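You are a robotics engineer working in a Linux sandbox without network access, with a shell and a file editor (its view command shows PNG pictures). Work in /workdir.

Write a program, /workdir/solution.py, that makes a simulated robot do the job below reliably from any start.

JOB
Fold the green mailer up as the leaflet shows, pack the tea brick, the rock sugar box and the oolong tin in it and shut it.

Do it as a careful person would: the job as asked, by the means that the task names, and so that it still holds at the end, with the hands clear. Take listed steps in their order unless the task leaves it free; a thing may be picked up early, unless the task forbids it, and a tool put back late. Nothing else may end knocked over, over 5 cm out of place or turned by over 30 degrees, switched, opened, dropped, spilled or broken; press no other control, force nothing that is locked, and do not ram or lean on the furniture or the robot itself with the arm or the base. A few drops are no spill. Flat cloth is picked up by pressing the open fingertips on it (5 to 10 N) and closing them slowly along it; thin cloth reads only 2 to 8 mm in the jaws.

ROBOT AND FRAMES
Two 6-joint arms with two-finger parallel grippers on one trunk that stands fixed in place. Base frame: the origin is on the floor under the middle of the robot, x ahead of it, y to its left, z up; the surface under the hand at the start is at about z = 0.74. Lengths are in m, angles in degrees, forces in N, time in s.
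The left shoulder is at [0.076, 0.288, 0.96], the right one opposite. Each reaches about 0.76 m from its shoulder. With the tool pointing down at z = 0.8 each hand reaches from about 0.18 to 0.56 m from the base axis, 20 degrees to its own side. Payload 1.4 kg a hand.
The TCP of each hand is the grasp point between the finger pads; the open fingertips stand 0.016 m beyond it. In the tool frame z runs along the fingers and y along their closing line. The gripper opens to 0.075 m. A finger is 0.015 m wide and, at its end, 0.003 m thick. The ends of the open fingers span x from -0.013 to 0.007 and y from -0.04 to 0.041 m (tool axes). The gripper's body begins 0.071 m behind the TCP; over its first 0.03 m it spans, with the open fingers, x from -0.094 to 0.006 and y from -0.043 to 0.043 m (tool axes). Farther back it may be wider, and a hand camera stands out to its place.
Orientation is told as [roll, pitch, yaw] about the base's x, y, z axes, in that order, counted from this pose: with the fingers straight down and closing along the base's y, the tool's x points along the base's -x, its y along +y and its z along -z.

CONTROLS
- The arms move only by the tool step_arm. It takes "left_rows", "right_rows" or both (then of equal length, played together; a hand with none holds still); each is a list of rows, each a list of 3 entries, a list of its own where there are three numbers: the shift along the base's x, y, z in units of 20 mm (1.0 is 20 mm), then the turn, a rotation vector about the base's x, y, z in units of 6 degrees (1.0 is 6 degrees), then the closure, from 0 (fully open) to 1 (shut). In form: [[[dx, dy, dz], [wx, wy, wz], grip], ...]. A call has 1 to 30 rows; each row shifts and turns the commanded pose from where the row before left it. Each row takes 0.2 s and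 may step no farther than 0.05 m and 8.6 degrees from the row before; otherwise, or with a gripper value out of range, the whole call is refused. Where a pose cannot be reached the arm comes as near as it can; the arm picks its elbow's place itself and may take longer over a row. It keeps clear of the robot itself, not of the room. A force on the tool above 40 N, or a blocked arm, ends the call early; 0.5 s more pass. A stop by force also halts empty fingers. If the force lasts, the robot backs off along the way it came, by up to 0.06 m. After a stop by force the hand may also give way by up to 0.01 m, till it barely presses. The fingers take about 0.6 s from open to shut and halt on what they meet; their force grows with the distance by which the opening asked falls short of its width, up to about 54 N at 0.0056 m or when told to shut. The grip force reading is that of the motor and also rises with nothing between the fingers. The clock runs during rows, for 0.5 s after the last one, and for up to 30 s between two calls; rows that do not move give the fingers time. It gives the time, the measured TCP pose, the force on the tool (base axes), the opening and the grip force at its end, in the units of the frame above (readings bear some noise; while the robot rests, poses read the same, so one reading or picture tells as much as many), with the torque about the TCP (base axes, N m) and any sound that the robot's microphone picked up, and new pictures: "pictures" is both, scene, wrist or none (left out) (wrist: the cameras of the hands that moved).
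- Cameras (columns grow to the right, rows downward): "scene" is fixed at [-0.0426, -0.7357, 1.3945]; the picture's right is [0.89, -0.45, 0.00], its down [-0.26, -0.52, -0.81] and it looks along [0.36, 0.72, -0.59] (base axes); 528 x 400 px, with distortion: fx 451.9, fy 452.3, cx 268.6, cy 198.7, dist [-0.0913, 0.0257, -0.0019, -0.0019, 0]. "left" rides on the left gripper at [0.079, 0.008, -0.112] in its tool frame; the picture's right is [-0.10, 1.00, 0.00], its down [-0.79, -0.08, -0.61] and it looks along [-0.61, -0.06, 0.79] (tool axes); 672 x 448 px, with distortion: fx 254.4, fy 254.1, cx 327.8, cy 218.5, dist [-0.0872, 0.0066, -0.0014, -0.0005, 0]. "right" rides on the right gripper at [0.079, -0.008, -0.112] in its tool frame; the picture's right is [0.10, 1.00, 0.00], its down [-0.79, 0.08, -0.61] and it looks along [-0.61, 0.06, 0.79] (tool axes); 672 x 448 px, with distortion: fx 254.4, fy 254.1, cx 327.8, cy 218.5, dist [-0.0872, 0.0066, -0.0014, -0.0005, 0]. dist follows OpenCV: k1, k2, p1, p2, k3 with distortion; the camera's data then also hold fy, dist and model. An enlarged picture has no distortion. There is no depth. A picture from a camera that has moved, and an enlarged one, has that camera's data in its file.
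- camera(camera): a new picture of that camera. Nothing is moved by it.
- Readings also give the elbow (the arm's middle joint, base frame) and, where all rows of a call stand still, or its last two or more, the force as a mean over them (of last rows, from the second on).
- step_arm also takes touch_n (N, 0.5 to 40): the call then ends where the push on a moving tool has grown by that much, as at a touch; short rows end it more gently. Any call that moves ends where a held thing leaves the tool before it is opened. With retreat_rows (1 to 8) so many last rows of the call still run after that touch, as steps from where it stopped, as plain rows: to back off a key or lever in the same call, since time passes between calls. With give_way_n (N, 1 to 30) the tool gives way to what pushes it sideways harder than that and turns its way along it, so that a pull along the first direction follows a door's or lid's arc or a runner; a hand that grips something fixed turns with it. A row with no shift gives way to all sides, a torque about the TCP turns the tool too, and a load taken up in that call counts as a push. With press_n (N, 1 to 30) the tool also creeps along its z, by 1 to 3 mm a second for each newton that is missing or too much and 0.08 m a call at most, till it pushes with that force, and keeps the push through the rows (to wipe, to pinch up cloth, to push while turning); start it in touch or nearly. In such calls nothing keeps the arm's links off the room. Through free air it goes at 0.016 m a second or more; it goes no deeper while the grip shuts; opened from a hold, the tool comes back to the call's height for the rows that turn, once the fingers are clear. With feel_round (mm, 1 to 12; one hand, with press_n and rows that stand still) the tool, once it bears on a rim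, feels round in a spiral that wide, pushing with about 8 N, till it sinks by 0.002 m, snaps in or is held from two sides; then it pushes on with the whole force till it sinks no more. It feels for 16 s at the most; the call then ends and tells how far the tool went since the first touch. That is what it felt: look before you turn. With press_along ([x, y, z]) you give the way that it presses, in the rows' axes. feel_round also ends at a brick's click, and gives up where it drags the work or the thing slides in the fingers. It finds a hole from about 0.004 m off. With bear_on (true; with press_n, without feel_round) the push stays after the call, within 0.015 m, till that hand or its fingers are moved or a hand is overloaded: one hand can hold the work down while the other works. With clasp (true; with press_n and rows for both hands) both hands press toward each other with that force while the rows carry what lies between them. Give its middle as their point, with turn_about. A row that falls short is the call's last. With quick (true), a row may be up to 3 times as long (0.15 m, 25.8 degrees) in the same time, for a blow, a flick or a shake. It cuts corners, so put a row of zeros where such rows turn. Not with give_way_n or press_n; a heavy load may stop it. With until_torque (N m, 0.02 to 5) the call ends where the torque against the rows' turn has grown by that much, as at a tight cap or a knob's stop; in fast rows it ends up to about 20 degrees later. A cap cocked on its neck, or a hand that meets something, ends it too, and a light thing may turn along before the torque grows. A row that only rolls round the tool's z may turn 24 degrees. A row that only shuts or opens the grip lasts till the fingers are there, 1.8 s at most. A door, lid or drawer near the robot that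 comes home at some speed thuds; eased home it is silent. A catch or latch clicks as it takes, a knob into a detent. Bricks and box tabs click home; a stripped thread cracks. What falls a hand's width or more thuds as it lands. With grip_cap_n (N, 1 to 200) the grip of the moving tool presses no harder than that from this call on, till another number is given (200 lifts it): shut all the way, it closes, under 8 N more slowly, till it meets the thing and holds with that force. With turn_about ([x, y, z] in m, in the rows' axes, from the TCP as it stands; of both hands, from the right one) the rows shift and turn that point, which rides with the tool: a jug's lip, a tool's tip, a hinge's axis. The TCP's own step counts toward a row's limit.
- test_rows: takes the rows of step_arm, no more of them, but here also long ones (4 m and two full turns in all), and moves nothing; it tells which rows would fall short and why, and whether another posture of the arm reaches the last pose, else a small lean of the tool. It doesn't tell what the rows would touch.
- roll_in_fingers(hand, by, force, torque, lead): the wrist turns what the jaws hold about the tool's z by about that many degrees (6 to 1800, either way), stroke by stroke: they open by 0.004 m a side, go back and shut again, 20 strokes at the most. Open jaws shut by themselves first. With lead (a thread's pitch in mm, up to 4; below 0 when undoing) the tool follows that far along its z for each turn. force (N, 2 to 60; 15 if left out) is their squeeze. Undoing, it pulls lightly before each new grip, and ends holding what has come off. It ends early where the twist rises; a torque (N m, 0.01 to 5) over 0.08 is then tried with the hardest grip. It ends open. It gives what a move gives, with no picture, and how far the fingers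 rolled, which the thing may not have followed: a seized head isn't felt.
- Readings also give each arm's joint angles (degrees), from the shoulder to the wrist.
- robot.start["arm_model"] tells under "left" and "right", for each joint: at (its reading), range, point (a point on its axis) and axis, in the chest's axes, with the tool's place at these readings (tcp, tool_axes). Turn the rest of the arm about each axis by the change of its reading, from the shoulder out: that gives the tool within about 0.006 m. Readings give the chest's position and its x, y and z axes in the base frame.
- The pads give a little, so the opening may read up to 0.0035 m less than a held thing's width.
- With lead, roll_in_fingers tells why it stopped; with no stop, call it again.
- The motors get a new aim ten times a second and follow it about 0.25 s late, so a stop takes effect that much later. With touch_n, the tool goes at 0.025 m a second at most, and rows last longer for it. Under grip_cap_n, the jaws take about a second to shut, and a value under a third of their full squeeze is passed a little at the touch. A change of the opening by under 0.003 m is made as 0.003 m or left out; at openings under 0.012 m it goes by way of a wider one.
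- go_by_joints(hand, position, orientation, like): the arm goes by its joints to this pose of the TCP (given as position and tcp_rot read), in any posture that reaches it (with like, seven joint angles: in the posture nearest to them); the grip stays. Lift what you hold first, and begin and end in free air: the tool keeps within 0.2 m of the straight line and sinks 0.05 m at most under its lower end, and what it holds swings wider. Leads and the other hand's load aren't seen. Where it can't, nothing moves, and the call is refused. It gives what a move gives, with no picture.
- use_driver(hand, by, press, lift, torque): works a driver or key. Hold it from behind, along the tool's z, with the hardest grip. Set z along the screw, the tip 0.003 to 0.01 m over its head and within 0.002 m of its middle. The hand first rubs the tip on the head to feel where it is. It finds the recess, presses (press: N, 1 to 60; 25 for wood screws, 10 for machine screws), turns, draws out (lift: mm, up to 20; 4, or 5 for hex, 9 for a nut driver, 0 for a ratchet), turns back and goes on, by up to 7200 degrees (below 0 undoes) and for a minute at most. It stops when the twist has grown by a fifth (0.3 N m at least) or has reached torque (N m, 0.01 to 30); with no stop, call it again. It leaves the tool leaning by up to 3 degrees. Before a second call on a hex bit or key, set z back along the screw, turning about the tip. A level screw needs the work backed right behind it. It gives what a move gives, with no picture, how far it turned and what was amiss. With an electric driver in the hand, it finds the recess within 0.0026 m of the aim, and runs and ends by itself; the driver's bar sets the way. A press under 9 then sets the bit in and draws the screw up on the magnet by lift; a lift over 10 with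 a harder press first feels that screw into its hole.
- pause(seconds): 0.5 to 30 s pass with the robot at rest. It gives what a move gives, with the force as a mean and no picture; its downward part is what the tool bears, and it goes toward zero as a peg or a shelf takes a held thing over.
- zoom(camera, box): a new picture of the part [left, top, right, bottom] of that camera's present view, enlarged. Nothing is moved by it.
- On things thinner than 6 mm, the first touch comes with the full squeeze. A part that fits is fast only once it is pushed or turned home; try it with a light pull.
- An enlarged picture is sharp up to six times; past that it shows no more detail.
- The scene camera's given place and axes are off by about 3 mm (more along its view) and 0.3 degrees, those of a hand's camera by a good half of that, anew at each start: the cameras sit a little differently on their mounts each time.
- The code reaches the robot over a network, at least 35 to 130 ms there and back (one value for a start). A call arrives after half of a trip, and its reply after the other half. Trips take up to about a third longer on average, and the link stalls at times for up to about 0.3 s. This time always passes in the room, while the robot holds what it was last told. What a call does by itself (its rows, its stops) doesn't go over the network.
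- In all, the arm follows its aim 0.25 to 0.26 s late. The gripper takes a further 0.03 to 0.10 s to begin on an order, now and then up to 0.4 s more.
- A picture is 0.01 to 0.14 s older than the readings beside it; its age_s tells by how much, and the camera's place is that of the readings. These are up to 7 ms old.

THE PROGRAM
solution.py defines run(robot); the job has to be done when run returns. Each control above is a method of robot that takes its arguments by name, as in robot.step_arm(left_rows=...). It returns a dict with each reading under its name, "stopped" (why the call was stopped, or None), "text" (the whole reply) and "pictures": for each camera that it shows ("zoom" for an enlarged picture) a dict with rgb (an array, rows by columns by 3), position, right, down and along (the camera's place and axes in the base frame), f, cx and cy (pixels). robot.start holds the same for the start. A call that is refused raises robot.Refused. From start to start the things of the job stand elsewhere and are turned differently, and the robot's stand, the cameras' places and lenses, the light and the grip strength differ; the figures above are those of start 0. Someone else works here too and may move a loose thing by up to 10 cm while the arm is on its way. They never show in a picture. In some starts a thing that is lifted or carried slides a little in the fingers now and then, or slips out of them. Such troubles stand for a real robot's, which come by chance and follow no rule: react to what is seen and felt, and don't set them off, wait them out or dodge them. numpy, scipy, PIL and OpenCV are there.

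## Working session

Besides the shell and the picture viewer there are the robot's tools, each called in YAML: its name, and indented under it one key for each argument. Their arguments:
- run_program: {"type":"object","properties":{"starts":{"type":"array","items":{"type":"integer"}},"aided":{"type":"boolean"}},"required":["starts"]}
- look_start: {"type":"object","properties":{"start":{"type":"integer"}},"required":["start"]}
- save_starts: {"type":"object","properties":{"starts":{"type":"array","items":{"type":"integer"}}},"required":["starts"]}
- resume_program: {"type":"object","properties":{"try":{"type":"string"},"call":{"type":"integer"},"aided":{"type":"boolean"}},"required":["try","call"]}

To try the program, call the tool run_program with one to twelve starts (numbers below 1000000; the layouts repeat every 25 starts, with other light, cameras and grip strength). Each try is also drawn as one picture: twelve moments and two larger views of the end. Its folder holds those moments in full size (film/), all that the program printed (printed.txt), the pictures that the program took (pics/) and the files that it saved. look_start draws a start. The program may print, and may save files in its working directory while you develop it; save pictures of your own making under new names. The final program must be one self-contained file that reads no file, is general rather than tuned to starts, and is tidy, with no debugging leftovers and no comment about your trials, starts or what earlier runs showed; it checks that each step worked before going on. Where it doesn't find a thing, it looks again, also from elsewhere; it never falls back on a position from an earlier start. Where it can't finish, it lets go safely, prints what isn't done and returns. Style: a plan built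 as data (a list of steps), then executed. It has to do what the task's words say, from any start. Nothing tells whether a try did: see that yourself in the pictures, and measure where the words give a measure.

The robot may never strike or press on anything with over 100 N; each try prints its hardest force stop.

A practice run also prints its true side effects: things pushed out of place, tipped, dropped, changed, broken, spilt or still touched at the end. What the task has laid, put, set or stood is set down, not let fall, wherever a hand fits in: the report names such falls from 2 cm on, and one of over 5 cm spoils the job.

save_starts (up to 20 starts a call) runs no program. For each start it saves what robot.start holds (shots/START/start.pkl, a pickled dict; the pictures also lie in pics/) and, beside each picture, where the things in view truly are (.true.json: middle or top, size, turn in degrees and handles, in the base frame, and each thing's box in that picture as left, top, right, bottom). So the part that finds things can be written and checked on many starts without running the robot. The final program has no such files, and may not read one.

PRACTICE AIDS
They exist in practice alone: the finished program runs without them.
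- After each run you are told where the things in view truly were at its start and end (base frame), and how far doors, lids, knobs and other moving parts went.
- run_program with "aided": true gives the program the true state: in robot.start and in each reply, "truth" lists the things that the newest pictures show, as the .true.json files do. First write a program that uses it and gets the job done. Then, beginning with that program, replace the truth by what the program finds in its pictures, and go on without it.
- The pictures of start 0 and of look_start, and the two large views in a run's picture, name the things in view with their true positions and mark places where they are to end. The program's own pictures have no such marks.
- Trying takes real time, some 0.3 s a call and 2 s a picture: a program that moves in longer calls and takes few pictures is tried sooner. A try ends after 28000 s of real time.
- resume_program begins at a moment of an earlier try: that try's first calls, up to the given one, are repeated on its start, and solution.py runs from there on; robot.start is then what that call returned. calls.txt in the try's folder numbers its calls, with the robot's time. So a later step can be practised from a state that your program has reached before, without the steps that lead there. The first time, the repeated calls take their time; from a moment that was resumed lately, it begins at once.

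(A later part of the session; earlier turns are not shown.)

```bash
cd /workdir && cat src/c_box.py src/d_look.py
```

```text
# ---------------------------------------------------------------- the mailer
# Its frame: origin under the middle of the base, x to the right side wall, y to the lid.

CARD = 2.7
HALF_LENGTH, HALF_WIDTH, HEIGHT = 98.0, 58.8, 58.4
Panel = namedtuple("Panel", "name parent hinge axis outline")


def cut_panels():
    """The panels of the flat blank. In an outline, the edge that leaves a corner (x, y, 0) is a crease."""
    def both_halves(half):
        mirrored = [(-x, y) + tuple(before[2:]) for (x, y, *_), before in zip(half[::-1], half[-2::-1] + [(0, 0, 0)])]
        return half + mirrored

    panels = [
        Panel("base", None, (0, 0), (0, 0), [(98, -59, 0), (98, 58.6, 0), (-98, 58.6, 0), (-98, -59, 0)]),
        Panel("front", "base", (0, -59), (-1, 0),
              both_halves([(0, -107), (7, -109.5), (10.5, -117.6), (95, -117.6, 0), (96, -59, 0)])),
        Panel("back", "base", (0, 58.6), (1, 0), [(96, 58.6, 0), (96, 116.6, 0), (-96, 116.6, 0), (-96, 58.6, 0)]),
        Panel("lid", "back", (0, 116.6), (1, 0), [(88, 116.6, 0), (88, 231.6, 0), (-88, 231.6, 0), (-88, 116.6, 0)]),
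        Panel("flap", "lid", (0, 231.6), (1, 0),
              both_halves([(83.3, 231.6), (83.3, 262), (80, 273), (72, 281.5), (60.5, 284.3), (0, 284.3)])),
    ]
    right_side = [
        Panel("front ear", "front", (96, 0), (0, -1),
              [(96, -116), (125.5, -114), (150.6, -99.5), (150.6, -66), (147, -63), (96, -62.5, 0)]),
        Panel("back ear", "back", (96, 0), (0, -1),
              [(96, 62.5), (147, 63), (150.8, 66), (150.8, 99), (126.5, 113), (96, 115, 0)]),
        Panel("wall", "base", (98, 0), (0, -1), [(98, -60.5), (156.6, -60.5, 0), (156.6, 60.5), (98, 60.5, 0)]),
        Panel("top", "wall", (156.6, 0), (0, -1), [(156.6, -57), (163, -56.6, 0), (163, 56.6), (156.6, 57, 0)]),
        Panel("inner", "top", (163, 0), (0, -1),
              [(163, -56.6), (220.7, -53.3), (220.7, -42), (224.3, -40), (224.3, -23), (220.7, -21), (220.7, 21),
               (224.3, 23), (224.3, 40), (220.7, 42), (220.7, 53.3), (163, 56.6, 0)]),
        Panel("wing", "lid", (88, 0), (0, -1),
              [(88, 118), (93.8, 120.3), (105.5, 126), (113, 131.7), (127, 149), (137.3, 168.3), (137.3, 208.3),
               (88, 225.7, 0)]),
    ]
    shared = {p.name for p in panels}
    for side, s in (("right", 1), ("left", -1)):
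        for p in right_side:
            panels.append(Panel(f"{side} {p.name}", p.parent if p.parent in shared else f"{side} {p.parent}",
                                (s * p.hinge[0], 0), (0, -s), [(s * c[0],) + c[1:] for c in p.outline]))
    return panels


PANELS = cut_panels()
INDEX = {p.name: i for i, p in enumerate(PANELS)}
MAP_CORNER = np.array([-240, -130])


def chart_panels():
    """A 1 mm map of the blank (panel number + 1), points along all edges, and which crease moves which panel."""
    chart = np.zeros((430, 480), np.uint8)
    moves = np.zeros((len(PANELS), len(PANELS)))
    edges = []
    for i, p in enumerate(PANELS):
        corners = np.array([c[:2] for c in p.outline], float)
        cv2.fillPoly(chart, [np.round((corners - MAP_CORNER) * 8).astype(np.int32)], i + 1, shift=3)
        if p.parent:
            moves[i] = moves[INDEX[p.parent]]
            moves[i, i] = 1
        winding = np.sign(cv2.contourArea(corners.astype(np.float32), True))
        for corner, a, b in zip(p.outline, corners, np.roll(corners, -1, 0)):
            length = np.linalg.norm(b - a)
            for d in np.arange(3, length - 2, 4) if length > 9 else ():
                along = (b - a) / length
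                edges.append([i, len(corner) == 2, *(a + d * along), winding * along[1], -winding * along[0]])
    return chart, moves, np.array(edges)


CHART, MOVES, EDGES = chart_panels()
EDGE_PANEL, EDGE_IS_CUT = EDGES[:, 0].astype(int), EDGES[:, 1] > 0


def panel_at(points):
    """The number of the panel at these points of the flat blank, -1 beside it."""
    cell = np.round(np.clip(points[..., :2] - MAP_CORNER, 0, [479, 429])).astype(int)
    return CHART[cell[..., 1], cell[..., 0]].astype(int) - 1


class Mailer:
    """Where the mailer lies and how far each crease is folded."""

    def __init__(self, where):
        self.pose = where
        self.angles = np.zeros(len(PANELS))
        self.locked = set()

    def __getitem__(self, name):
        return self.angles[INDEX[name]]

    def __setitem__(self, name, angle):
        self.angles[INDEX[name]] = angle

    def folded(self, angles):
        """A copy with these creases at other angles."""
        other = copy.deepcopy(self)
        for name, angle in angles.items():
            other[name] = angle
        return other

    def lock(self, names):
        """These creases are held square from now on."""
        self.locked |= set(names)
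        for name in names:
            self[name] = 90

    def frame(self, name):
        return self.frames()[INDEX[name]]

    @property
    def yaw(self):
        return heading(self.pose[:, 0])

    def level(self):
        """Its frame with the base flat on the table."""
        return pose([*self.pose[:2, 3], TABLE], rz(self.yaw))

    def frames(self):
        """For each panel, the motion from the flat blank to the base frame."""
        out = [self.pose]
        for p, angle in zip(PANELS[1:], self.angles[1:]):
            out.append(out[INDEX[p.parent]] @ about(np.array([*p.hinge, CARD / 2]), turn(angle * np.array([*p.axis, 0]))))
        return np.array(out)

    def cloud(self):
        """Points spread over all of the card."""
        grid = np.mgrid[-224:225:8, -116:285:8].reshape(2, -1).T
        flat = np.vstack([grid[panel_at(grid) >= 0], EDGES[:, 2:4]])
        frames = self.frames()[np.r_[panel_at(flat[:-len(EDGES)]), EDGE_PANEL]]
        return np.einsum("nij,nj->ni", frames[:, :3, :2], flat) + frames[:, :3, 2] * CARD / 2 + frames[:, :3, 3]


# ---------------------------------------------------------------- pictures

def camera_pose(picture):
    U, _, V = np.linalg.svd(np.array([picture["right"], picture["down"], picture["along"]]).T)
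    return pose(np.array(picture["position"]) * 1000, U @ V)


class View:
    """A picture with the place of its camera."""

    def __init__(self, picture, where, doubt):
        self.picture, self.pose, self.doubt = picture, where, doubt
        self.rgb = cv2.GaussianBlur(picture["rgb"].astype(np.float32), (0, 0), 0.7)
        red, green, blue = np.moveaxis(self.rgb, 2, 0)
        self.green = (green - 0.7 * red - 0.3 * blue) / (self.rgb.mean(2) + 12)
        self.blind = np.zeros(red.shape, np.float32)

    def pixels(self, points):
        c, local = self.picture, apply(inverse(self.pose), points)
        depth = np.maximum(local[..., 2], 1.0)
        x, y = local[..., 0] / depth, local[..., 1] / depth
        if c.get("dist") is not None:
            k1, k2, p1, p2, _ = c["dist"]
            r = np.minimum(x * x + y * y, 3.5)
            k = 1 + k1 * r + k2 * r * r
            x, y = x * k + 2 * p1 * x * y + p2 * (r + 2 * x * x), y * k + p1 * (r + 2 * y * y) + 2 * p2 * x * y
        return np.stack([c["f"] * x + c["cx"], c.get("fy", c["f"]) * y + c["cy"]], -1)

    def undistorted(self, pixels):
        """Where these pixels would lie, from the picture's centre, without the lens's distortion."""
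        c = self.picture
        lens = np.array([[c["f"], 0, c["cx"]], [0, c.get("fy", c["f"]), c["cy"]], [0, 0, 1]])
        dist = None if c.get("dist") is None else np.array(c["dist"], float)
        return c["f"] * cv2.undistortPoints(pixels[:, None].astype(float), lens, dist)[:, 0]

    def hide(self, parts):
        """Mask what these convex parts cover."""
        for corners in parts:
            points = (corners[:, None] + np.linspace(0, 0.5, 3)[:, None, None, None] * (corners - corners[:, None])).reshape(-1, 3)
            points = points[apply(inverse(self.pose), points)[:, 2] > 25]
            if len(points):
                outline = cv2.convexHull(np.round(self.pixels(points)).clip(-3000, 3000).astype(np.int32))
                cv2.fillConvexPoly(self.blind, outline, 1)
                cv2.polylines(self.blind, [outline], True, 1, 7)

    def read(self, layer, pixels):
        """The layer's values at a 2-D array of pixels; NaN where the camera can't see."""
        grid = pixels.astype(np.float32)
        values = cv2.remap(layer, grid, None, cv2.INTER_LINEAR)
        values[cv2.remap(self.blind, grid, None, cv2.INTER_LINEAR, borderValue=1) > 0] = np.nan
        return values


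def nearest_card(frames, eye, points):
    """How far along each sight line (1 is at the point) the first card lies; inf where there is none."""
    R, origin = frames[:, :3, :3], frames[:, :3, 3]
    start = np.einsum("pji,pj->pi", R, eye - origin)[:, None]
    ray = (points - eye) @ R
    share = (CARD / 2 - start[..., 2]) / np.where(abs(ray[..., 2]) < 1e-6, 1e-6, ray[..., 2])
    hit = (panel_at(start + share[..., None] * ray) == np.arange(len(frames))[:, None]) & (share > 0)
    return np.where(hit, share, np.inf).min(0)


def green_borders(mailer, view):
    """Where green should end in the view: at the outline, and at cut edges that show their brown inside."""
    frames, eye = mailer.frames(), view.pose[:3, 3]
    R, origin = frames[EDGE_PANEL, :3, :3], frames[EDGE_PANEL, :3, 3]
    middle = np.einsum("nij,nj->ni", R[..., :2], EDGES[:, 2:4]) + R[..., 2] * CARD / 2 + origin
    outward = np.einsum("nij,nj->ni", R[..., :2], EDGES[:, 4:6])
    sight = eye - middle
    distance = np.linalg.norm(sight, axis=1)
    face = R[..., 2] * np.sign((sight * R[..., 2]).sum(1))[:, None]
    points = middle + face * CARD / 2
    across = np.cross(np.cross(face, outward), sight)
    across *= (np.sign((across * outward).sum(1)) / (np.linalg.norm(across, axis=1) + 1e-9))[:, None]
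    pixel = distance / view.picture["f"]
    brown = EDGE_IS_CUT & (-(across * face).sum(1) * CARD > 1.2 * pixel)
    beyond = nearest_card(frames, eye, points + across * (CARD + 2 * pixel)[:, None])
    within = nearest_card(frames, eye, points - outward * 1.5)
    wide = (across * outward).sum(1) > 0.12
    shown = wide & (within > 1 - 2 / distance) & (np.isinf(beyond) | brown & (beyond > 1 + 1.5 / distance))
    shown &= apply(inverse(view.pose), points)[:, 2] > 40
    points, across = points[shown], across[shown]
    at = view.pixels(points)
    along = view.pixels(points + np.cross(face, outward)[shown]) - at
    normal = along[:, ::-1] * [1, -1] / (np.linalg.norm(along, axis=1)[:, None] + 1e-9)
    normal *= np.sign(((view.pixels(points + across) - at) * normal).sum(1))[:, None]
    return points, EDGE_PANEL[shown], at, normal


def border_offsets(view, at, normal, reach):
    """For each expected border: how many pixels further out green really ends, and whether that is found or seen."""
    steps = np.arange(-reach - 3, reach + 3.1, 0.5)
    profile = view.read(view.green, at[:, None] + steps[:, None] * normal[:, None])
    drop = np.nan_to_num(-ndimage.gaussian_filter1d(profile, 1.6, axis=1, order=1))
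    weighed = np.minimum(drop, 0.04 + 0.2 * drop) * (1 - 0.5 * (steps / (reach + 3)) ** 2)
    k, i = 6 + weighed[:, 6:-6].argmax(1), np.arange(len(at))
    before, peak, after = drop[i, k - 1], drop[i, k], drop[i, k + 1]
    offset = steps[k] + np.clip(0.25 * (before - after) / np.minimum(before - 2 * peak + after, -1e-6), -0.5, 0.5)
    found = (peak > 0.015) & (profile[i, k - 4] > GREEN) & (abs(steps[k]) < reach)
    return offset, found, ~np.isnan(profile[:, len(steps) // 2])


GREEN = 0.17
Fit = namedtuple("Fit", "mailer views spread support misfit")


def fit_mailer(guess, views, pose_doubt, angle_doubt, reaches):
    """Move the model, and the cameras within their doubt, till its borders lie on those in the pictures."""
    mailer, views, count = copy.deepcopy(guess), [copy.copy(v) for v in views], len(PANELS)
    doubt = np.concatenate([pose_doubt, angle_doubt] + [np.repeat(v.doubt, 3) for v in views]) + 1e-4
    moved = np.zeros(len(doubt))
    for reach in reaches:
        frames = mailer.frames()
        axes = np.array([F[:3, :2] @ p.axis for F, p in zip(frames, PANELS)])
        pivots = np.array([apply(F, [*p.hinge, CARD / 2]) for F, p in zip(frames, PANELS)])
        rows, errors, seen = [np.zeros((0, len(doubt)))], [np.zeros(0)], 0
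        for k, view in enumerate(views):
            points, panel, at, normal = green_borders(mailer, view)
            if not len(points):
                continue
            offset, found, visible = border_offsets(view, at, normal, reach)
            seen += visible.sum()
            points, panel, at, normal = points[found], panel[found], at[found], normal[found]
            slope = np.stack([((view.pixels(points + d) - at) * normal).sum(1) for d in np.eye(3)], 1)
            J = np.zeros((len(points), len(doubt)))
            J[:, :3], J[:, 3:6] = slope, np.radians(np.cross(points - mailer.pose[:3, 3], slope))
            J[:, 6:6 + count] = np.radians(np.einsum("npi,ni->np", np.cross(axes, points[:, None] - pivots), slope)) * MOVES[panel]
            first = 6 + count + 6 * k
            J[:, first:first + 6] = -np.hstack([slope, np.radians(np.cross(points - view.pose[:3, 3], slope))])
            rows.append(J)
            errors.append(offset[found])
        J, error, step = np.vstack(rows), np.concatenate(errors), np.zeros(len(doubt))
        for scale in np.geomspace(reach / 2, max(reach / 8, 0.6), 6):
            weight = 1 / (1 + ((error - J @ step) / scale) ** 2) / (2 * scale) ** 2
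            normal_matrix = J.T @ (J * weight[:, None]) + np.diag(doubt ** -2)
            step = np.linalg.solve(normal_matrix, J.T @ (weight * error) - moved / doubt ** 2)
        moved += step
        mailer.pose = pose(mailer.pose[:3, 3] + step[:3], turn(step[3:6]) @ mailer.pose[:3, :3])
        mailer.angles += step[6:6 + count]
        for view, d in zip(views, step[6 + count:].reshape(-1, 6)):
            view.pose = pose(view.pose[:3, 3] + d[:3], turn(d[3:]) @ view.pose[:3, :3])
    left = abs(error - J @ step)
    return Fit(mailer, views, np.linalg.inv(normal_matrix), (left < 1.2).sum(), 1 - (left < 1.2).sum() / max(seen, 1))


# ---------------------------------------------------------------- finding the mailer, and the arms' own errors

WIDE, NEAR, FINE = (40, 25, 14, 8, 4, 3), (16, 10, 6, 4, 3), (7, 4, 3)
ON_TABLE = np.array([1, 1, 0, 0, 0, 0.5])
STIFF = np.zeros(len(PANELS))
Sighting = namedtuple("Sighting", "hand q camera seen weight")


def search_mailer(mailer, views, reach, turn_reach, angle_doubt=STIFF):
    """Try the places on the table where much of the model falls on green, and give the best fit."""
    own = inverse(mailer.level())
    shape = apply(own, mailer.cloud())[::17]
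    places = np.array([(x, y, 0) for x in span(-reach, reach, 18) for y in span(-reach, reach, 18)]) + mailer.level()[:3, 3]
    yaws = mailer.yaw + span(-turn_reach, turn_reach, 9)
    scores = np.zeros((len(yaws), len(places)))
    for view in views:
        bright = view.rgb.mean(2) > 0.45 * np.percentile(view.rgb.mean(2), 80)
        layer = cv2.GaussianBlur(np.where(view.green > GREEN, 1, -1.0 * bright).astype(np.float32), (0, 0), 2)
        for k, yaw in enumerate(yaws):
            scores[k] += np.nansum(view.read(layer, view.pixels(places[:, None] + shape @ rz(yaw).T)), 1)
    fits = []
    for k in np.argsort(-scores.max(1))[:10]:
        guess = copy.deepcopy(mailer)
        guess.pose = pose(places[scores[k].argmax()], rz(yaws[k])) @ own @ mailer.pose
        fits.append(fit_mailer(guess, views, 15 * ON_TABLE, angle_doubt, WIDE))
        if fits[-1].misfit < 0.15:
            break
    return max(fits, key=merit)


def merit(fit):
    return fit.support * (1 - fit.misfit)


def track_mailer(mailer, views, unsure, shift):
    """Fit from the expected state, trying each unsure crease over its range; search if it has been moved."""
    angle_doubt = np.array([0 if p.name in mailer.locked else 1.5 for p in PANELS])
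    unsure = {name: limits for name, limits in unsure.items() if name not in mailer.locked}
    mailer = copy.deepcopy(mailer)
    for name, (least, most) in unsure.items():
        mailer[name], angle_doubt[INDEX[name]] = np.clip(mailer[name], least, most), 15
    pose_doubt = shift * ON_TABLE + [0, 0, 0.2, 0.2, 0.2, 0]
    best = fit_mailer(mailer, views, pose_doubt, angle_doubt, WIDE if shift > 8 else NEAR)
    if best.misfit > 0.45:
        best = max(best, search_mailer(mailer, views, 126, 27, angle_doubt), key=merit)
    for name, (least, most) in unsure.items():
        fits = [fit_mailer(best.mailer.folded({name: angle}), views, pose_doubt, angle_doubt, NEAR)
                for angle in span(least, most, 14) if abs(angle - best.mailer[name]) > 6]
        best = max([best] + fits, key=lambda fit: merit(fit) - abs(fit.mailer[name] - mailer[name]) / 4
                   - 5 * abs(fit.mailer[name] - np.clip(fit.mailer[name], least, most)))
    return best


def sight_blank(rig, hand, blank, doubt):
    """Where the flat blank says that this hand's camera is, or None."""
    view = rig.view(hand, doubt)
    fit = fit_mailer(blank, [view], np.zeros(6), STIFF, WIDE)
    if fit.support < 70 or fit.misfit > 0.4:
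        return None
    spread = 4 * fit.spread[-6:, -6:] + np.diag([0.3] * 3 + [0.06] * 3) ** 2
    return Sighting(hand.name, hand.q, hand.eye, inverse(blank.pose) @ fit.views[0].pose,
                    np.linalg.cholesky(np.linalg.inv(spread)).T @ np.kron(np.eye(2), blank.pose[:3, :3]))


def solve_arms(rounds):
    """Joint offsets and camera mounts of both arms, and the blank's place in each round (its pose, the sightings)."""
    def unpack(x):
        arms = {name: (p[:6], pose(p[6:9], turn(p[9:]))) for name, p in zip(HANDS, x[:24].reshape(2, 12))}
        return arms, [blank @ pose([a, b, 0], rz(c)) for (blank, _), (a, b, c) in zip(rounds, x[24:].reshape(-1, 3))]

    def errors(x):
        arms, blanks = unpack(x)
        out = []
        for blank, (_, sightings) in zip(blanks, rounds):
            for s in sightings:
                offset, mount = arms[s.hand]
                camera = inverse(blank) @ links(s.hand, s.q + offset)[-1] @ s.camera @ mount
                out.append(s.weight @ np.r_[(camera - s.seen)[:3, 3], turn_of(camera[:3, :3] @ s.seen[:3, :3].T)])
        return np.concatenate(out + [x / doubt])

    doubt = np.r_[np.tile(np.repeat([3, 1.2, 0.15], [6, 3, 3]), 2), np.full(3 * len(rounds), 30)]
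    rough = least_squares(errors, np.zeros(len(doubt)), x_scale=doubt, max_nfev=4)
    best = least_squares(errors, rough.x, x_scale=doubt, loss="soft_l1", f_scale=2.5, max_nfev=8)
    return *unpack(best.x), np.sqrt(np.mean(best.fun[:-len(doubt)][-6 * len(rounds[-1][1]):] ** 2))
```

```bash
cd /workdir && cat dev/hooks.py dev/build.py dev/ed.py; cat runs/067_start2/log.txt | tail -60
```

```text
# ================================================================ DEV HOOKS
import pickle, base64, time, traceback
from PIL import Image
np.set_printoptions(precision=1, suppress=True, linewidth=200)
TN = {'front': 'front wall', 'back': 'back wall', 'lid': 'lid', 'flap': 'tuck flap'}
for _s in ('left', 'right'):
    TN.update({_s + ' front ear': _s + ' front ear', _s + ' back ear': _s + ' back ear', _s + ' wall': _s + ' outer wall',
               _s + ' top': _s + ' wall top', _s + ' inner': _s + ' inner wall', _s + ' wing': _s + ' lid wing'})
SHORT = {n: ''.join(w[0] for w in n.split()).upper() if ' ' in n else n[:2] for n in TN}
for _s in 'lr': SHORT[('left' if _s == 'l' else 'right') + ' wing'] = _s.upper() + 'G'


class Spy:
    def __init__(s, robot, n):
        s.r, s.n, s.start, s.Refused, s.T, s.fresh = robot, n, robot.start, robot.Refused, {}, set()
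        s.take(robot.start)

    def take(s, rep):
        s.last = rep
        t = rep.get('truth') or []
        t = t['things'] if isinstance(t, dict) else t
        s.fresh = {x['name'].replace('green mailer ', '') for x in t}
        s.T.update({x['name'].replace('green mailer ', ''): x for x in t})

    def __getattr__(s, name):
        def call(**kw):
            s.n += 1
            rep = getattr(s.r, name)(**kw)
            s.take(rep)
            x = [f'{k}: {v}' for k, v in rep.items() if ('reach' in k or k == 'stopped') and v]
            x += [l for l in rep.get('text', '').split('\n') if any(w in l for w in ('click', 'sound', 'heard', 'thud', 'crack'))]
            if x: print(f'  #{s.n}', *[y[:110] for y in x])
            return rep
        return call


def angs(m): return ' '.join(f'{SHORT[n]}={m[n]:.0f}' for n in TN if abs(m[n]) > .9)
def where(m): return f'@{m.pose[0,3]:.0f},{m.pose[1,3]:.0f},{m.yaw:.0f}'


def true_mailer():
    T = SPY.T
    m = copy.deepcopy(JOB.mailer)
    if 'green mailer' in T:
        g = T['green mailer']
        m.pose = pose([g['centre'][0] * 1e3, g['centre'][1] * 1e3, TABLE], rz(g['yaw']))
        m.tilt = g['tilt']
    for n, t in TN.items():
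        if t in T: m[n] = T[t]['now']
    for wall, kids in (('back', ['lid', 'left wing', 'right wing', 'left back ear', 'right back ear']), ('front', ['left front ear', 'right front ear'])):
        kid = next((k for k in kids if TN[k] in SPY.fresh), None)
        if kid and TN[wall] not in SPY.fresh and 'green mailer' in SPY.fresh and not m.tilt and 30 < m[wall] < 110 and m['lid'] < 10:
            o = np.array([c[:2] for c in PANELS[INDEX[kid]].outline]); M = cv2.moments(o.astype(np.float32)); mid = [M['m10'] / M['m00'], M['m01'] / M['m00'], 1.35]
            a = np.arange(30, 110, 1.)
            m[wall] = a[np.argmin([np.linalg.norm(apply(m.folded({wall: x}).frame(kid), mid) - np.array(T[TN[kid]]['centre']) * 1e3) for x in a])]
    return m


def tell(tag=''):
    tag = tag.replace("array", "")
    if 'green mailer' in SPY.T:
        m = true_mailer()
        news = [f'{SHORT[n]}={m[n]:.0f}' for n in TN if abs(m[n] - TOLD.get(n, 0)) > 0.9]
        TOLD.update({n: m[n] for n in TN if abs(m[n] - TOLD.get(n, 0)) > 0.9})
        print(f'#{SPY.n} {tag} T{where(m)}' + f' t{m.tilt}' * bool(m.tilt), *news)
    else:
        print(f'#{SPY.n} {tag}')


def titems(tag=''):
    if 'green mailer' not in SPY.T: return
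    L = inverse(true_mailer().level())
    print('   items', tag, *[f"{it.name.split()[-1]}{apply(L, np.array(SPY.T[it.name]['centre']) * 1e3)}y{wrap(SPY.T[it.name]['yaw'] - true_mailer().yaw, 180):.0f}t{SPY.T[it.name].get('tilt')}"
                             for it in ITEMS if it.name in SPY.T and np.linalg.norm(apply(L, np.array(SPY.T[it.name]['centre']) * 1e3)) < 150])


def snap(name, half=170, at=(0, 0, 30)):
    sc = SPY.camera(camera='scene')['pictures']['scene'] if 'scene' not in CAMS else CAMS['scene']
    CAMS['scene'] = sc
    v = View(sc, camera_pose(sc), (1, 1)); p = apply(JOB.mailer.level(), at); u = v.pixels(p)
    h = half * sc['f'] / np.linalg.norm(p - v.pose[:3, 3])
    r = SPY.zoom(camera='scene', box=[int(max(0, u[0] - h)), int(max(0, u[1] - h * .75)), int(min(528, u[0] + h)), int(min(400, u[1] + h * .75))])
    Image.fromarray(np.clip(r['pictures']['zoom']['rgb'] * 1.3, 0, 255).astype(np.uint8)).save(name + '.png')


def wsnap(hand, name, box=(148, 20, 508, 260)):
    r = SPY.zoom(camera=hand.name, box=list(box))
    Image.fromarray(np.clip(r['pictures']['zoom']['rgb'] * 1.3, 0, 255).astype(np.uint8)).save(name + '.png')


CAMS = {}
TOLD = {}
USE_TRUTH = False
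_look, _solve = Job.look, solve_arms


def solve_arms(rounds):
    r = _solve(rounds); print('arms', *[v[0] for v in r[0].values()], 'misfit %.2f' % r[2], len(rounds[-1][1])); return r


def dev_look(self, unsure=None, **k):
    a = (); k['unsure'] = unsure
    if 'MOCK' in globals():
        for n, (lo, hi) in (k.get('unsure') or {}).items(): self.mailer[n] = (lo + hi) / 2 if not lo <= self.mailer[n] <= hi or self.mailer[n] == 0 else self.mailer[n]
        for n in ('front', 'back'):
            if self.mailer[n] > 70: self.mailer[n] = 88
        return self.believe(self.mailer)
    before = copy.deepcopy(self.mailer)
    log = []
    view = self.rig.view
    self.rig.view = lambda *b, **c: log.append(view(*b, **c)) or log[-1]
    try:
        fit = _look(self, *a, **k)
    except Trouble:
        if not USE_TRUTH: raise
        fit = None; print('LOOK FAILED')
    finally:
        del self.rig.view
        t = true_mailer() if 'green mailer' in SPY.T else None
        pickle.dump(dict(before=vars(before), args=(k.get('unsure'), k.get('shift', 4)), truth=t and vars(t), views=[(v.picture, v.pose, v.doubt, v.blind > 0) for v in log]), open(f'look{SPY.n}.pkl', 'wb'))
    if t and fit:
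        m = fit.mailer
        bad = ' '.join(f'{SHORT[n]}:{m[n]:.0f}/{t[n]:.0f}' for n in TN if abs(m[n] - t[n]) > (3 if n in (k.get('unsure') or {}) else 7))
        print(f'#{SPY.n} look s{fit.support} m{fit.misfit:.2f} d', (m.pose - t.pose)[:2, 3], '%.1f' % wrap(m.yaw - t.yaw), bad)
    if USE_TRUTH:
        if fit and np.linalg.norm((fit.mailer.pose - t.pose)[:2, 3]) < 20: t.pose = fit.mailer.pose
        self.believe(t)
    return fit


Job.look = dev_look


def freeze(job, k):
    d = {key: v for key, v in vars(job).items() if key not in ('rig', 'mailer', 'rounds')}
    return dict(k=k, n=SPY.n, job=d, mailer=vars(job.mailer), hands=[dict(vars(h), way=tuple(h.way)) for h in job.rig.hands],
                rounds=[(b, [tuple(s) for s in ss]) for b, ss in job.rounds], T=SPY.T)


import sys, builtins
QUIET = True
_out = []


def print(*a, **k):
    line = ' '.join(map(str, a))
    _out.append(line)
    open('log.txt', 'a').write(line + '\n')
    if not QUIET or not line.lstrip().startswith(('#', 'arms', 'items')): builtins.print(line[:200])


def run(robot):
    global SPY, JOB
    st = pickle.loads(base64.b64decode(RESUME)) if RESUME else None
    SPY = Spy(robot, st['n'] if st else 0)
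    if st:
        fake = dict(position=[0, 0, 0], right=[1, 0, 0], down=[0, 1, 0], along=[0, 0, 1])
        SPY.start = dict(SPY.pause(seconds=0.5), pictures=dict(left=fake, right=fake))
    JOB = job = Job(SPY)
    first = 0
    if st:
        first = st['k']; vars(job).update(st['job']); vars(job.mailer).update(st['mailer'])
        for h, d in zip(job.rig.hands, st['hands']): vars(h).update(d, way=Way(*d['way']))
        job.rounds = [(b, [Sighting(*s) for s in ss]) for b, ss in st['rounds']]
        SPY.T = st['T'] | SPY.T
        job.believe(job.mailer)
    if 'patch' in globals(): patch(job)
    for k, step in list(enumerate(PLAN))[first:LAST]:
        t0 = time.process_time()
        try:
            ok = perform(job, step)
        except Exception:
            print(traceback.format_exc()[-700:]); ok = False
        tell(f'[{k}] {step.what} ({time.process_time() - t0:.0f}s) {where(job.mailer)} |')
        if 'pack' in step.what or 'flap' in step.what: titems()
        if not ok:
            print('FAILED at', k, step.what); break
        pickle.dump(freeze(job, k + 1), open(f'st{k + 1}.pkl', 'wb'))
    if 'green mailer' in SPY.T: print('END', angs(true_mailer()))
"""build.py [-f] [-r RUN STEP] [-l LAST] [extra.py]  -> solution.py"""
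import sys,glob,pickle,base64
a=sys.argv[1:];s=''.join(open(f).read() for f in sorted(glob.glob('/workdir/src/*.py')))
if '-f' not in a:
    res=None;last=None
    if '-r' in a:
        i=a.index('-r');d=glob.glob(f'/workdir/runs/{a[i+1]}*')[0];b=open(f'{d}/st{a[i+2]}.pkl','rb').read()
        res=base64.b64encode(b).decode();print('try',d.split('/')[-1],'call',pickle.loads(b)['n'])
    if '-l' in a: last=int(a[a.index('-l')+1])
    s+=open('/workdir/dev/hooks.py').read()+f'\nRESUME={res!r}\nLAST={last}\n'
    for f in a:
        if f.endswith('.py'): s+=open(f).read()
compile(s,'solution.py','exec');open('/workdir/solution.py','w').write(s)
def sub(f,a,b):
    f='/workdir/src/'+f+'.py';s=open(f).read();assert s.count(a)==1,(f,a,s.count(a));open(f,'w').write(s.replace(a,b))
#373 under T@436,-5,-92 t20 fr=55 ba=58 LFE=85 LBE=72 RFE=80 RBE=78
#376 170 T@439,-6,-92 fr=89 RFE=90 RBE=97 RW=90 RT=39 RI=37
#385 squared [-2.2  0.4 -1.1] T@439,-6,-92 fr=86 ba=90 RBE=90 RW=89 RT=41
#386 205 [ 0.7  0.5 -4. ] T@439,-6,-92 RFE=89 RW=87 RT=74 RI=43
#387 230 [ 0.  -2.4 -2.8] T@440,-6,-91 LBE=71 RW=90 RT=93 RI=46
#388 low [-33.4  14.3   2.7] T@440,-6,-91 RW=89 RT=97 RI=54
#389 raised [-32.2  14.7   6.4] T@440,-6,-91 t1 ba=59
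#390 shut 8.5 [-30.3   4.7   7.7] T@441,-1,-92 t1 LBE=72 RW=90 RT=69 RI=111
#392 rolled 9.5 [-32.5   4.6   2.1] 4.4 T@442,-1,-91 fr=87 ba=90 RFE=90 RT=74 RI=106
#393 rolled 13.0 [-30.8   3.3   2.2] 8.3 T@442,-1,-91 ba=89 RT=78 RI=103
#394 rolled 17.5 [-30.8   1.8   2.9] 13.1 T@443,0,-91 fr=86
#395 open T@443,0,-91 ba=90 RI=101
#396 low [-32.8  13.1   2.9] T@443,0,-91
#397 raised [-29.   18.   10.5] T@443,0,-91
#398 shut 8.5 [-29.    7.7  10.3] T@442,2,-92 RT=79
  #400 heard: click, click
#400 rolled 9.2 [-31.3   7.8   8.1] 3.5 T@442,2,-91 fr=87 ba=89 RT=80
#401 rolled 12.0 [-30.1   7.3   7.6] 7.5 T@443,2,-91 RI=100
#402 rolled 16.0 [-30.3   5.3   7. ] 12.3 T@443,2,-91 RT=82 RI=99
#403 open T@443,2,-91 fr=89 ba=90 RI=98
#404 up [-1.5  5.3 -1.7] T@443,2,-91 RG=-1
#406 free T@442,2,-91 fr=88 ba=91
#411 look s794 m0.19 d [-10.7  11.8] 1.6 RFE:77/90 RBE:79/90
#415 ridge [-3.1  1.4 -3.6] T@442,2,-91 li=-1 RT=95 RI=86
#418 [14] roll the right side wall over till it clicks (2s) @431,14,-89 | T@442,2,-91 RT=94
#424 under T@441,2,-91 t2 fr=89 li=0
#427 170 T@441,1,-91 fr=91 ba=88 LFE=90 LBE=90 LW=90 LT=60 LI=13
#437 squared [0.7 0.9 0.8] T@441,7,-90 LT=66 LI=10
#438 205 [-1.7  1.  -1.5] T@441,7,-90 LW=86 LT=94 LI=15
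#439 230 [-1.3  2.9 -1. ] T@441,8,-90 LW=90 LT=99 LI=34
#440 low [-33.8  12.2   0.9] T@441,8,-90 LI=54
#441 raised [-32.5  14.5   5.3] T@441,7,-90 t1 LI=53
#442 shut 8.5 [-31.3   2.    6.2] T@442,4,-90 t1 LT=69 LI=111
#444 rolled 9.7 [-34.5   2.9   0.8] 4.8 T@442,4,-90 LT=73 LI=107
#445 rolled 13.8 [-35.1   1.   -0. ] 9.2 T@442,4,-90 LT=75 LI=105
#446 rolled 17.5 [-34.5   0.    0.2] 13.2 T@442,4,-91 LT=78 LI=102
#447 open T@443,4,-91 fr=88 LI=100 RI=87
#448 low [-35.3  13.8   0.8] T@443,4,-91
#449 raised [-28.4  18.3  12. ] T@443,4,-91
  #450 heard: click, click
#450 shut 8.5 [-26.9   4.5   9.8] T@443,1,-91 LT=80
#452 rolled 9.2 [-30.5   5.6   6.7] 4.1 T@442,1,-91 ba=89
#453 rolled 12.3 [-30.7   4.7   6.4] 8.2 T@443,1,-91 fr=89 LT=82 LI=98
#454 rolled 16.5 [-30.5   2.4   5.8] 13.2 T@443,1,-91 LT=84 LI=97
  #455 stopped: stopped in row 1 (left hand): the force on the tool passed its limit at 40 N (the readings are from a
roll the left side wall over till it clicks: the arm stopped: stopped in row 1 (left hand): the force on the tool passed its limit at 40 N (the readings are from after the stop); the commanded pose is now the measured one
  #458 left hand out of reach, approached as far as the arm can: row 3 (row 3: the arm would meet the other arm; shor
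#459 [15] roll the left side wall over till it clicks (1s) @431,14,-89 | T@444,0,-90 RT=92
FAILED at 15 roll the left side wall over till it clicks
END fr=89 ba=89 LFE=90 LBE=90 LW=90 LT=83 LI=96 RFE=90 RBE=90 RW=90 RT=92 RI=87 RG=-1
```

```bash
cd /workdir && ls runs/067_start2; sed -n '385,460p' runs/067_start2/calls.txt | cut -c1-260; cat src/a_geom.py | sed -n 60,148p
```

```text
calls.txt
film
film.png
log.txt
look411.pkl
pics
printed.txt
solution.py
st15.pkl
385 917.2 s step_arm
386 919.8 s step_arm
387 921.8 s step_arm
388 923.8 s step_arm
389 925.2 s step_arm
390 927.4 s step_arm
391 928.4 s step_arm
392 930.9 s step_arm
393 932.5 s step_arm
394 934.2 s step_arm
395 938.0 s step_arm
396 939.5 s step_arm
397 940.9 s step_arm
398 943.1 s step_arm
399 944.1 s step_arm
400 946.1 s step_arm
401 947.7 s step_arm
402 949.4 s step_arm
403 953.2 s step_arm
404 957.9 s step_arm
405 958.9 s step_arm
406 960.1 s step_arm
407 966.4 s step_arm
408 970.6 s step_arm
409 970.7 s camera
410 970.8 s camera
411 970.9 s camera
412 978.5 s step_arm
413 980.3 s step_arm
414 981.2 s step_arm
415 983.6 s step_arm
416 985.4 s step_arm
417 992.2 s step_arm
418 994.2 s step_arm
419 999.0 s step_arm
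420 1005.9 s step_arm
421 1007.3 s step_arm
422 1010.5 s step_arm
423 1012.2 s step_arm
424 1013.8 s step_arm
425 1016.1 s step_arm
426 1022.8 s step_arm
427 1024.4 s step_arm
428 1025.6 s step_arm
429 1027.0 s step_arm
430 1028.0 s step_arm
431 1034.8 s step_arm
432 1035.8 s step_arm
433 1036.7 s step_arm
434 1037.9 s step_arm
435 1040.3 s step_arm
436 1042.1 s step_arm
437 1043.3 s step_arm
438 1045.9 s step_arm
439 1048.4 s step_arm
440 1050.5 s step_arm
441 1051.9 s step_arm
442 1054.1 s step_arm
443 1055.1 s step_arm
444 1057.6 s step_arm
445 1059.2 s step_arm
446 1060.8 s step_arm
447 1064.6 s step_arm
448 1066.0 s step_arm
449 1067.3 s step_arm
450 1069.5 s step_arm
451 1070.6 s step_arm
452 1072.5 s step_arm
453 1074.1 s step_arm
454 1075.7 s step_arm
455 1076.6 s step_arm
456 1077.7 s pause
457 1079.1 s step_arm
458 1080.3 s step_arm
459 1081.9 s step_arm

def heading(vector):
    return np.degrees(np.arctan2(vector[1], vector[0]))


def wrap(angle, period=360):
    return (angle + period / 2) % period - period / 2


def pose(position=(0, 0, 0), R=np.eye(3)):
    T = np.eye(4)
    T[:3, :3], T[:3, 3] = R, position
    return T


def inverse(T):
    return pose(-T[:3, :3].T @ T[:3, 3], T[:3, :3].T)


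def apply(T, points):
    return np.asarray(points, float) @ T[:3, :3].T + T[:3, 3]


def about(point, R):
    """The motion that turns by R round the point."""
    return pose(point - R @ point, R)


def blend(A, B, share):
    R = turn(share * turn_of(B[:3, :3] @ A[:3, :3].T)) @ A[:3, :3]
    return pose(A[:3, 3] + share * (B[:3, 3] - A[:3, 3]), R)


def gap(A, B):
    """Distance and angle between two poses."""
    return np.linalg.norm(A[:3, 3] - B[:3, 3]), np.linalg.norm(turn_of(A[:3, :3] @ B[:3, :3].T))


def span(start, end, step):
    return np.linspace(start, end, int(np.ceil(abs(end - start) / step)) + 1)


# ---------------------------------------------------------------- arm kinematics

JOINT_LOW = np.array([-148, -88, 2, -88, 2, -118.0])
JOINT_HIGH = np.array([173, 118, 175, 88, 178, 118.0])
JOINT_SPRING = np.array([80, 80, 80, 10, 10, 10.0])      # N m per radian
JOINT_STICK = np.array([0.08, 0.33, 0.25, 0.2, 0.15, 0.12])  # lag that friction leaves
TIP = pose([-1, 0, 16])                                   # between the fingertips, from the TCP
FULL_OPEN = 75.0


def links(hand, q):
    """Frames of the six joints and of the TCP."""
    s = SIDE[hand]
    frames = [pose([60, 300 * s, 960], rz(-s * q[0]))]
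    for step in (pose([20, 0, 0], ry(q[1])), pose([0, 0, 264], ry(q[2] - 90)),
                 pose([245, 0, 60], ry(q[3] - 90)), pose([0, 0, -74], rx(s * (q[4] - 90))),
                 pose(R=rz(s * q[5])), pose([-44, 0, -166.3], DOWN)):
        frames.append(frames[-1] @ step)
    return frames


def joints_for(hand, tcp):
    """Joint angles for a TCP pose, and the room they leave to the limits (below 0: out of reach)."""
    s = SIDE[hand]
    wrist = apply(tcp, [-44, 0, -166.3]) - [60, 300 * s, 960]
    swing = heading(wrist)
    M = rz(-swing) @ tcp[:3, :3] @ DOWN
    pitch = heading([M[2, 2], M[0, 2]])
    out = np.hypot(wrist[0], wrist[1]) - 20 + 74 * sin(pitch)
    up = wrist[2] + 74 * cos(pitch)
    upper, fore, reach = 264, np.hypot(245, 60), np.hypot(out, up)
    bend = np.degrees(np.arccos(np.clip((reach ** 2 - upper ** 2 - fore ** 2) / (2 * upper * fore), -1, 1)))
    shoulder = heading([up, out]) - heading([upper + fore * cos(bend), fore * sin(bend)])
    elbow = bend + heading([245, 60])
    q = np.array([-s * swing, shoulder, elbow, pitch + 180 - shoulder - elbow,
                  90 - s * np.degrees(np.arcsin(np.clip(M[1, 2], -1, 1))), s * heading([M[1, 1], M[1, 0]])])
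    return q, min((q - JOINT_LOW).min(), (JOINT_HIGH - q).min(), (upper + fore - reach) / 2)


def deflection(hand, q, point, force):
    """How far beyond q the joints must aim for the tool to push with this force at this point."""
    s, frames = SIDE[hand], links(hand, q)
    axes = np.array([F[:3, k] * sign for F, k, sign in zip(frames, (2, 1, 1, 1, 0, 2), (-s, 1, 1, 1, s, s))])
    arms = (point - np.array([F[:3, 3] for F in frames[:6]])) / 1000
    return np.degrees(np.cross(axes, arms) @ force / JOINT_SPRING)
```

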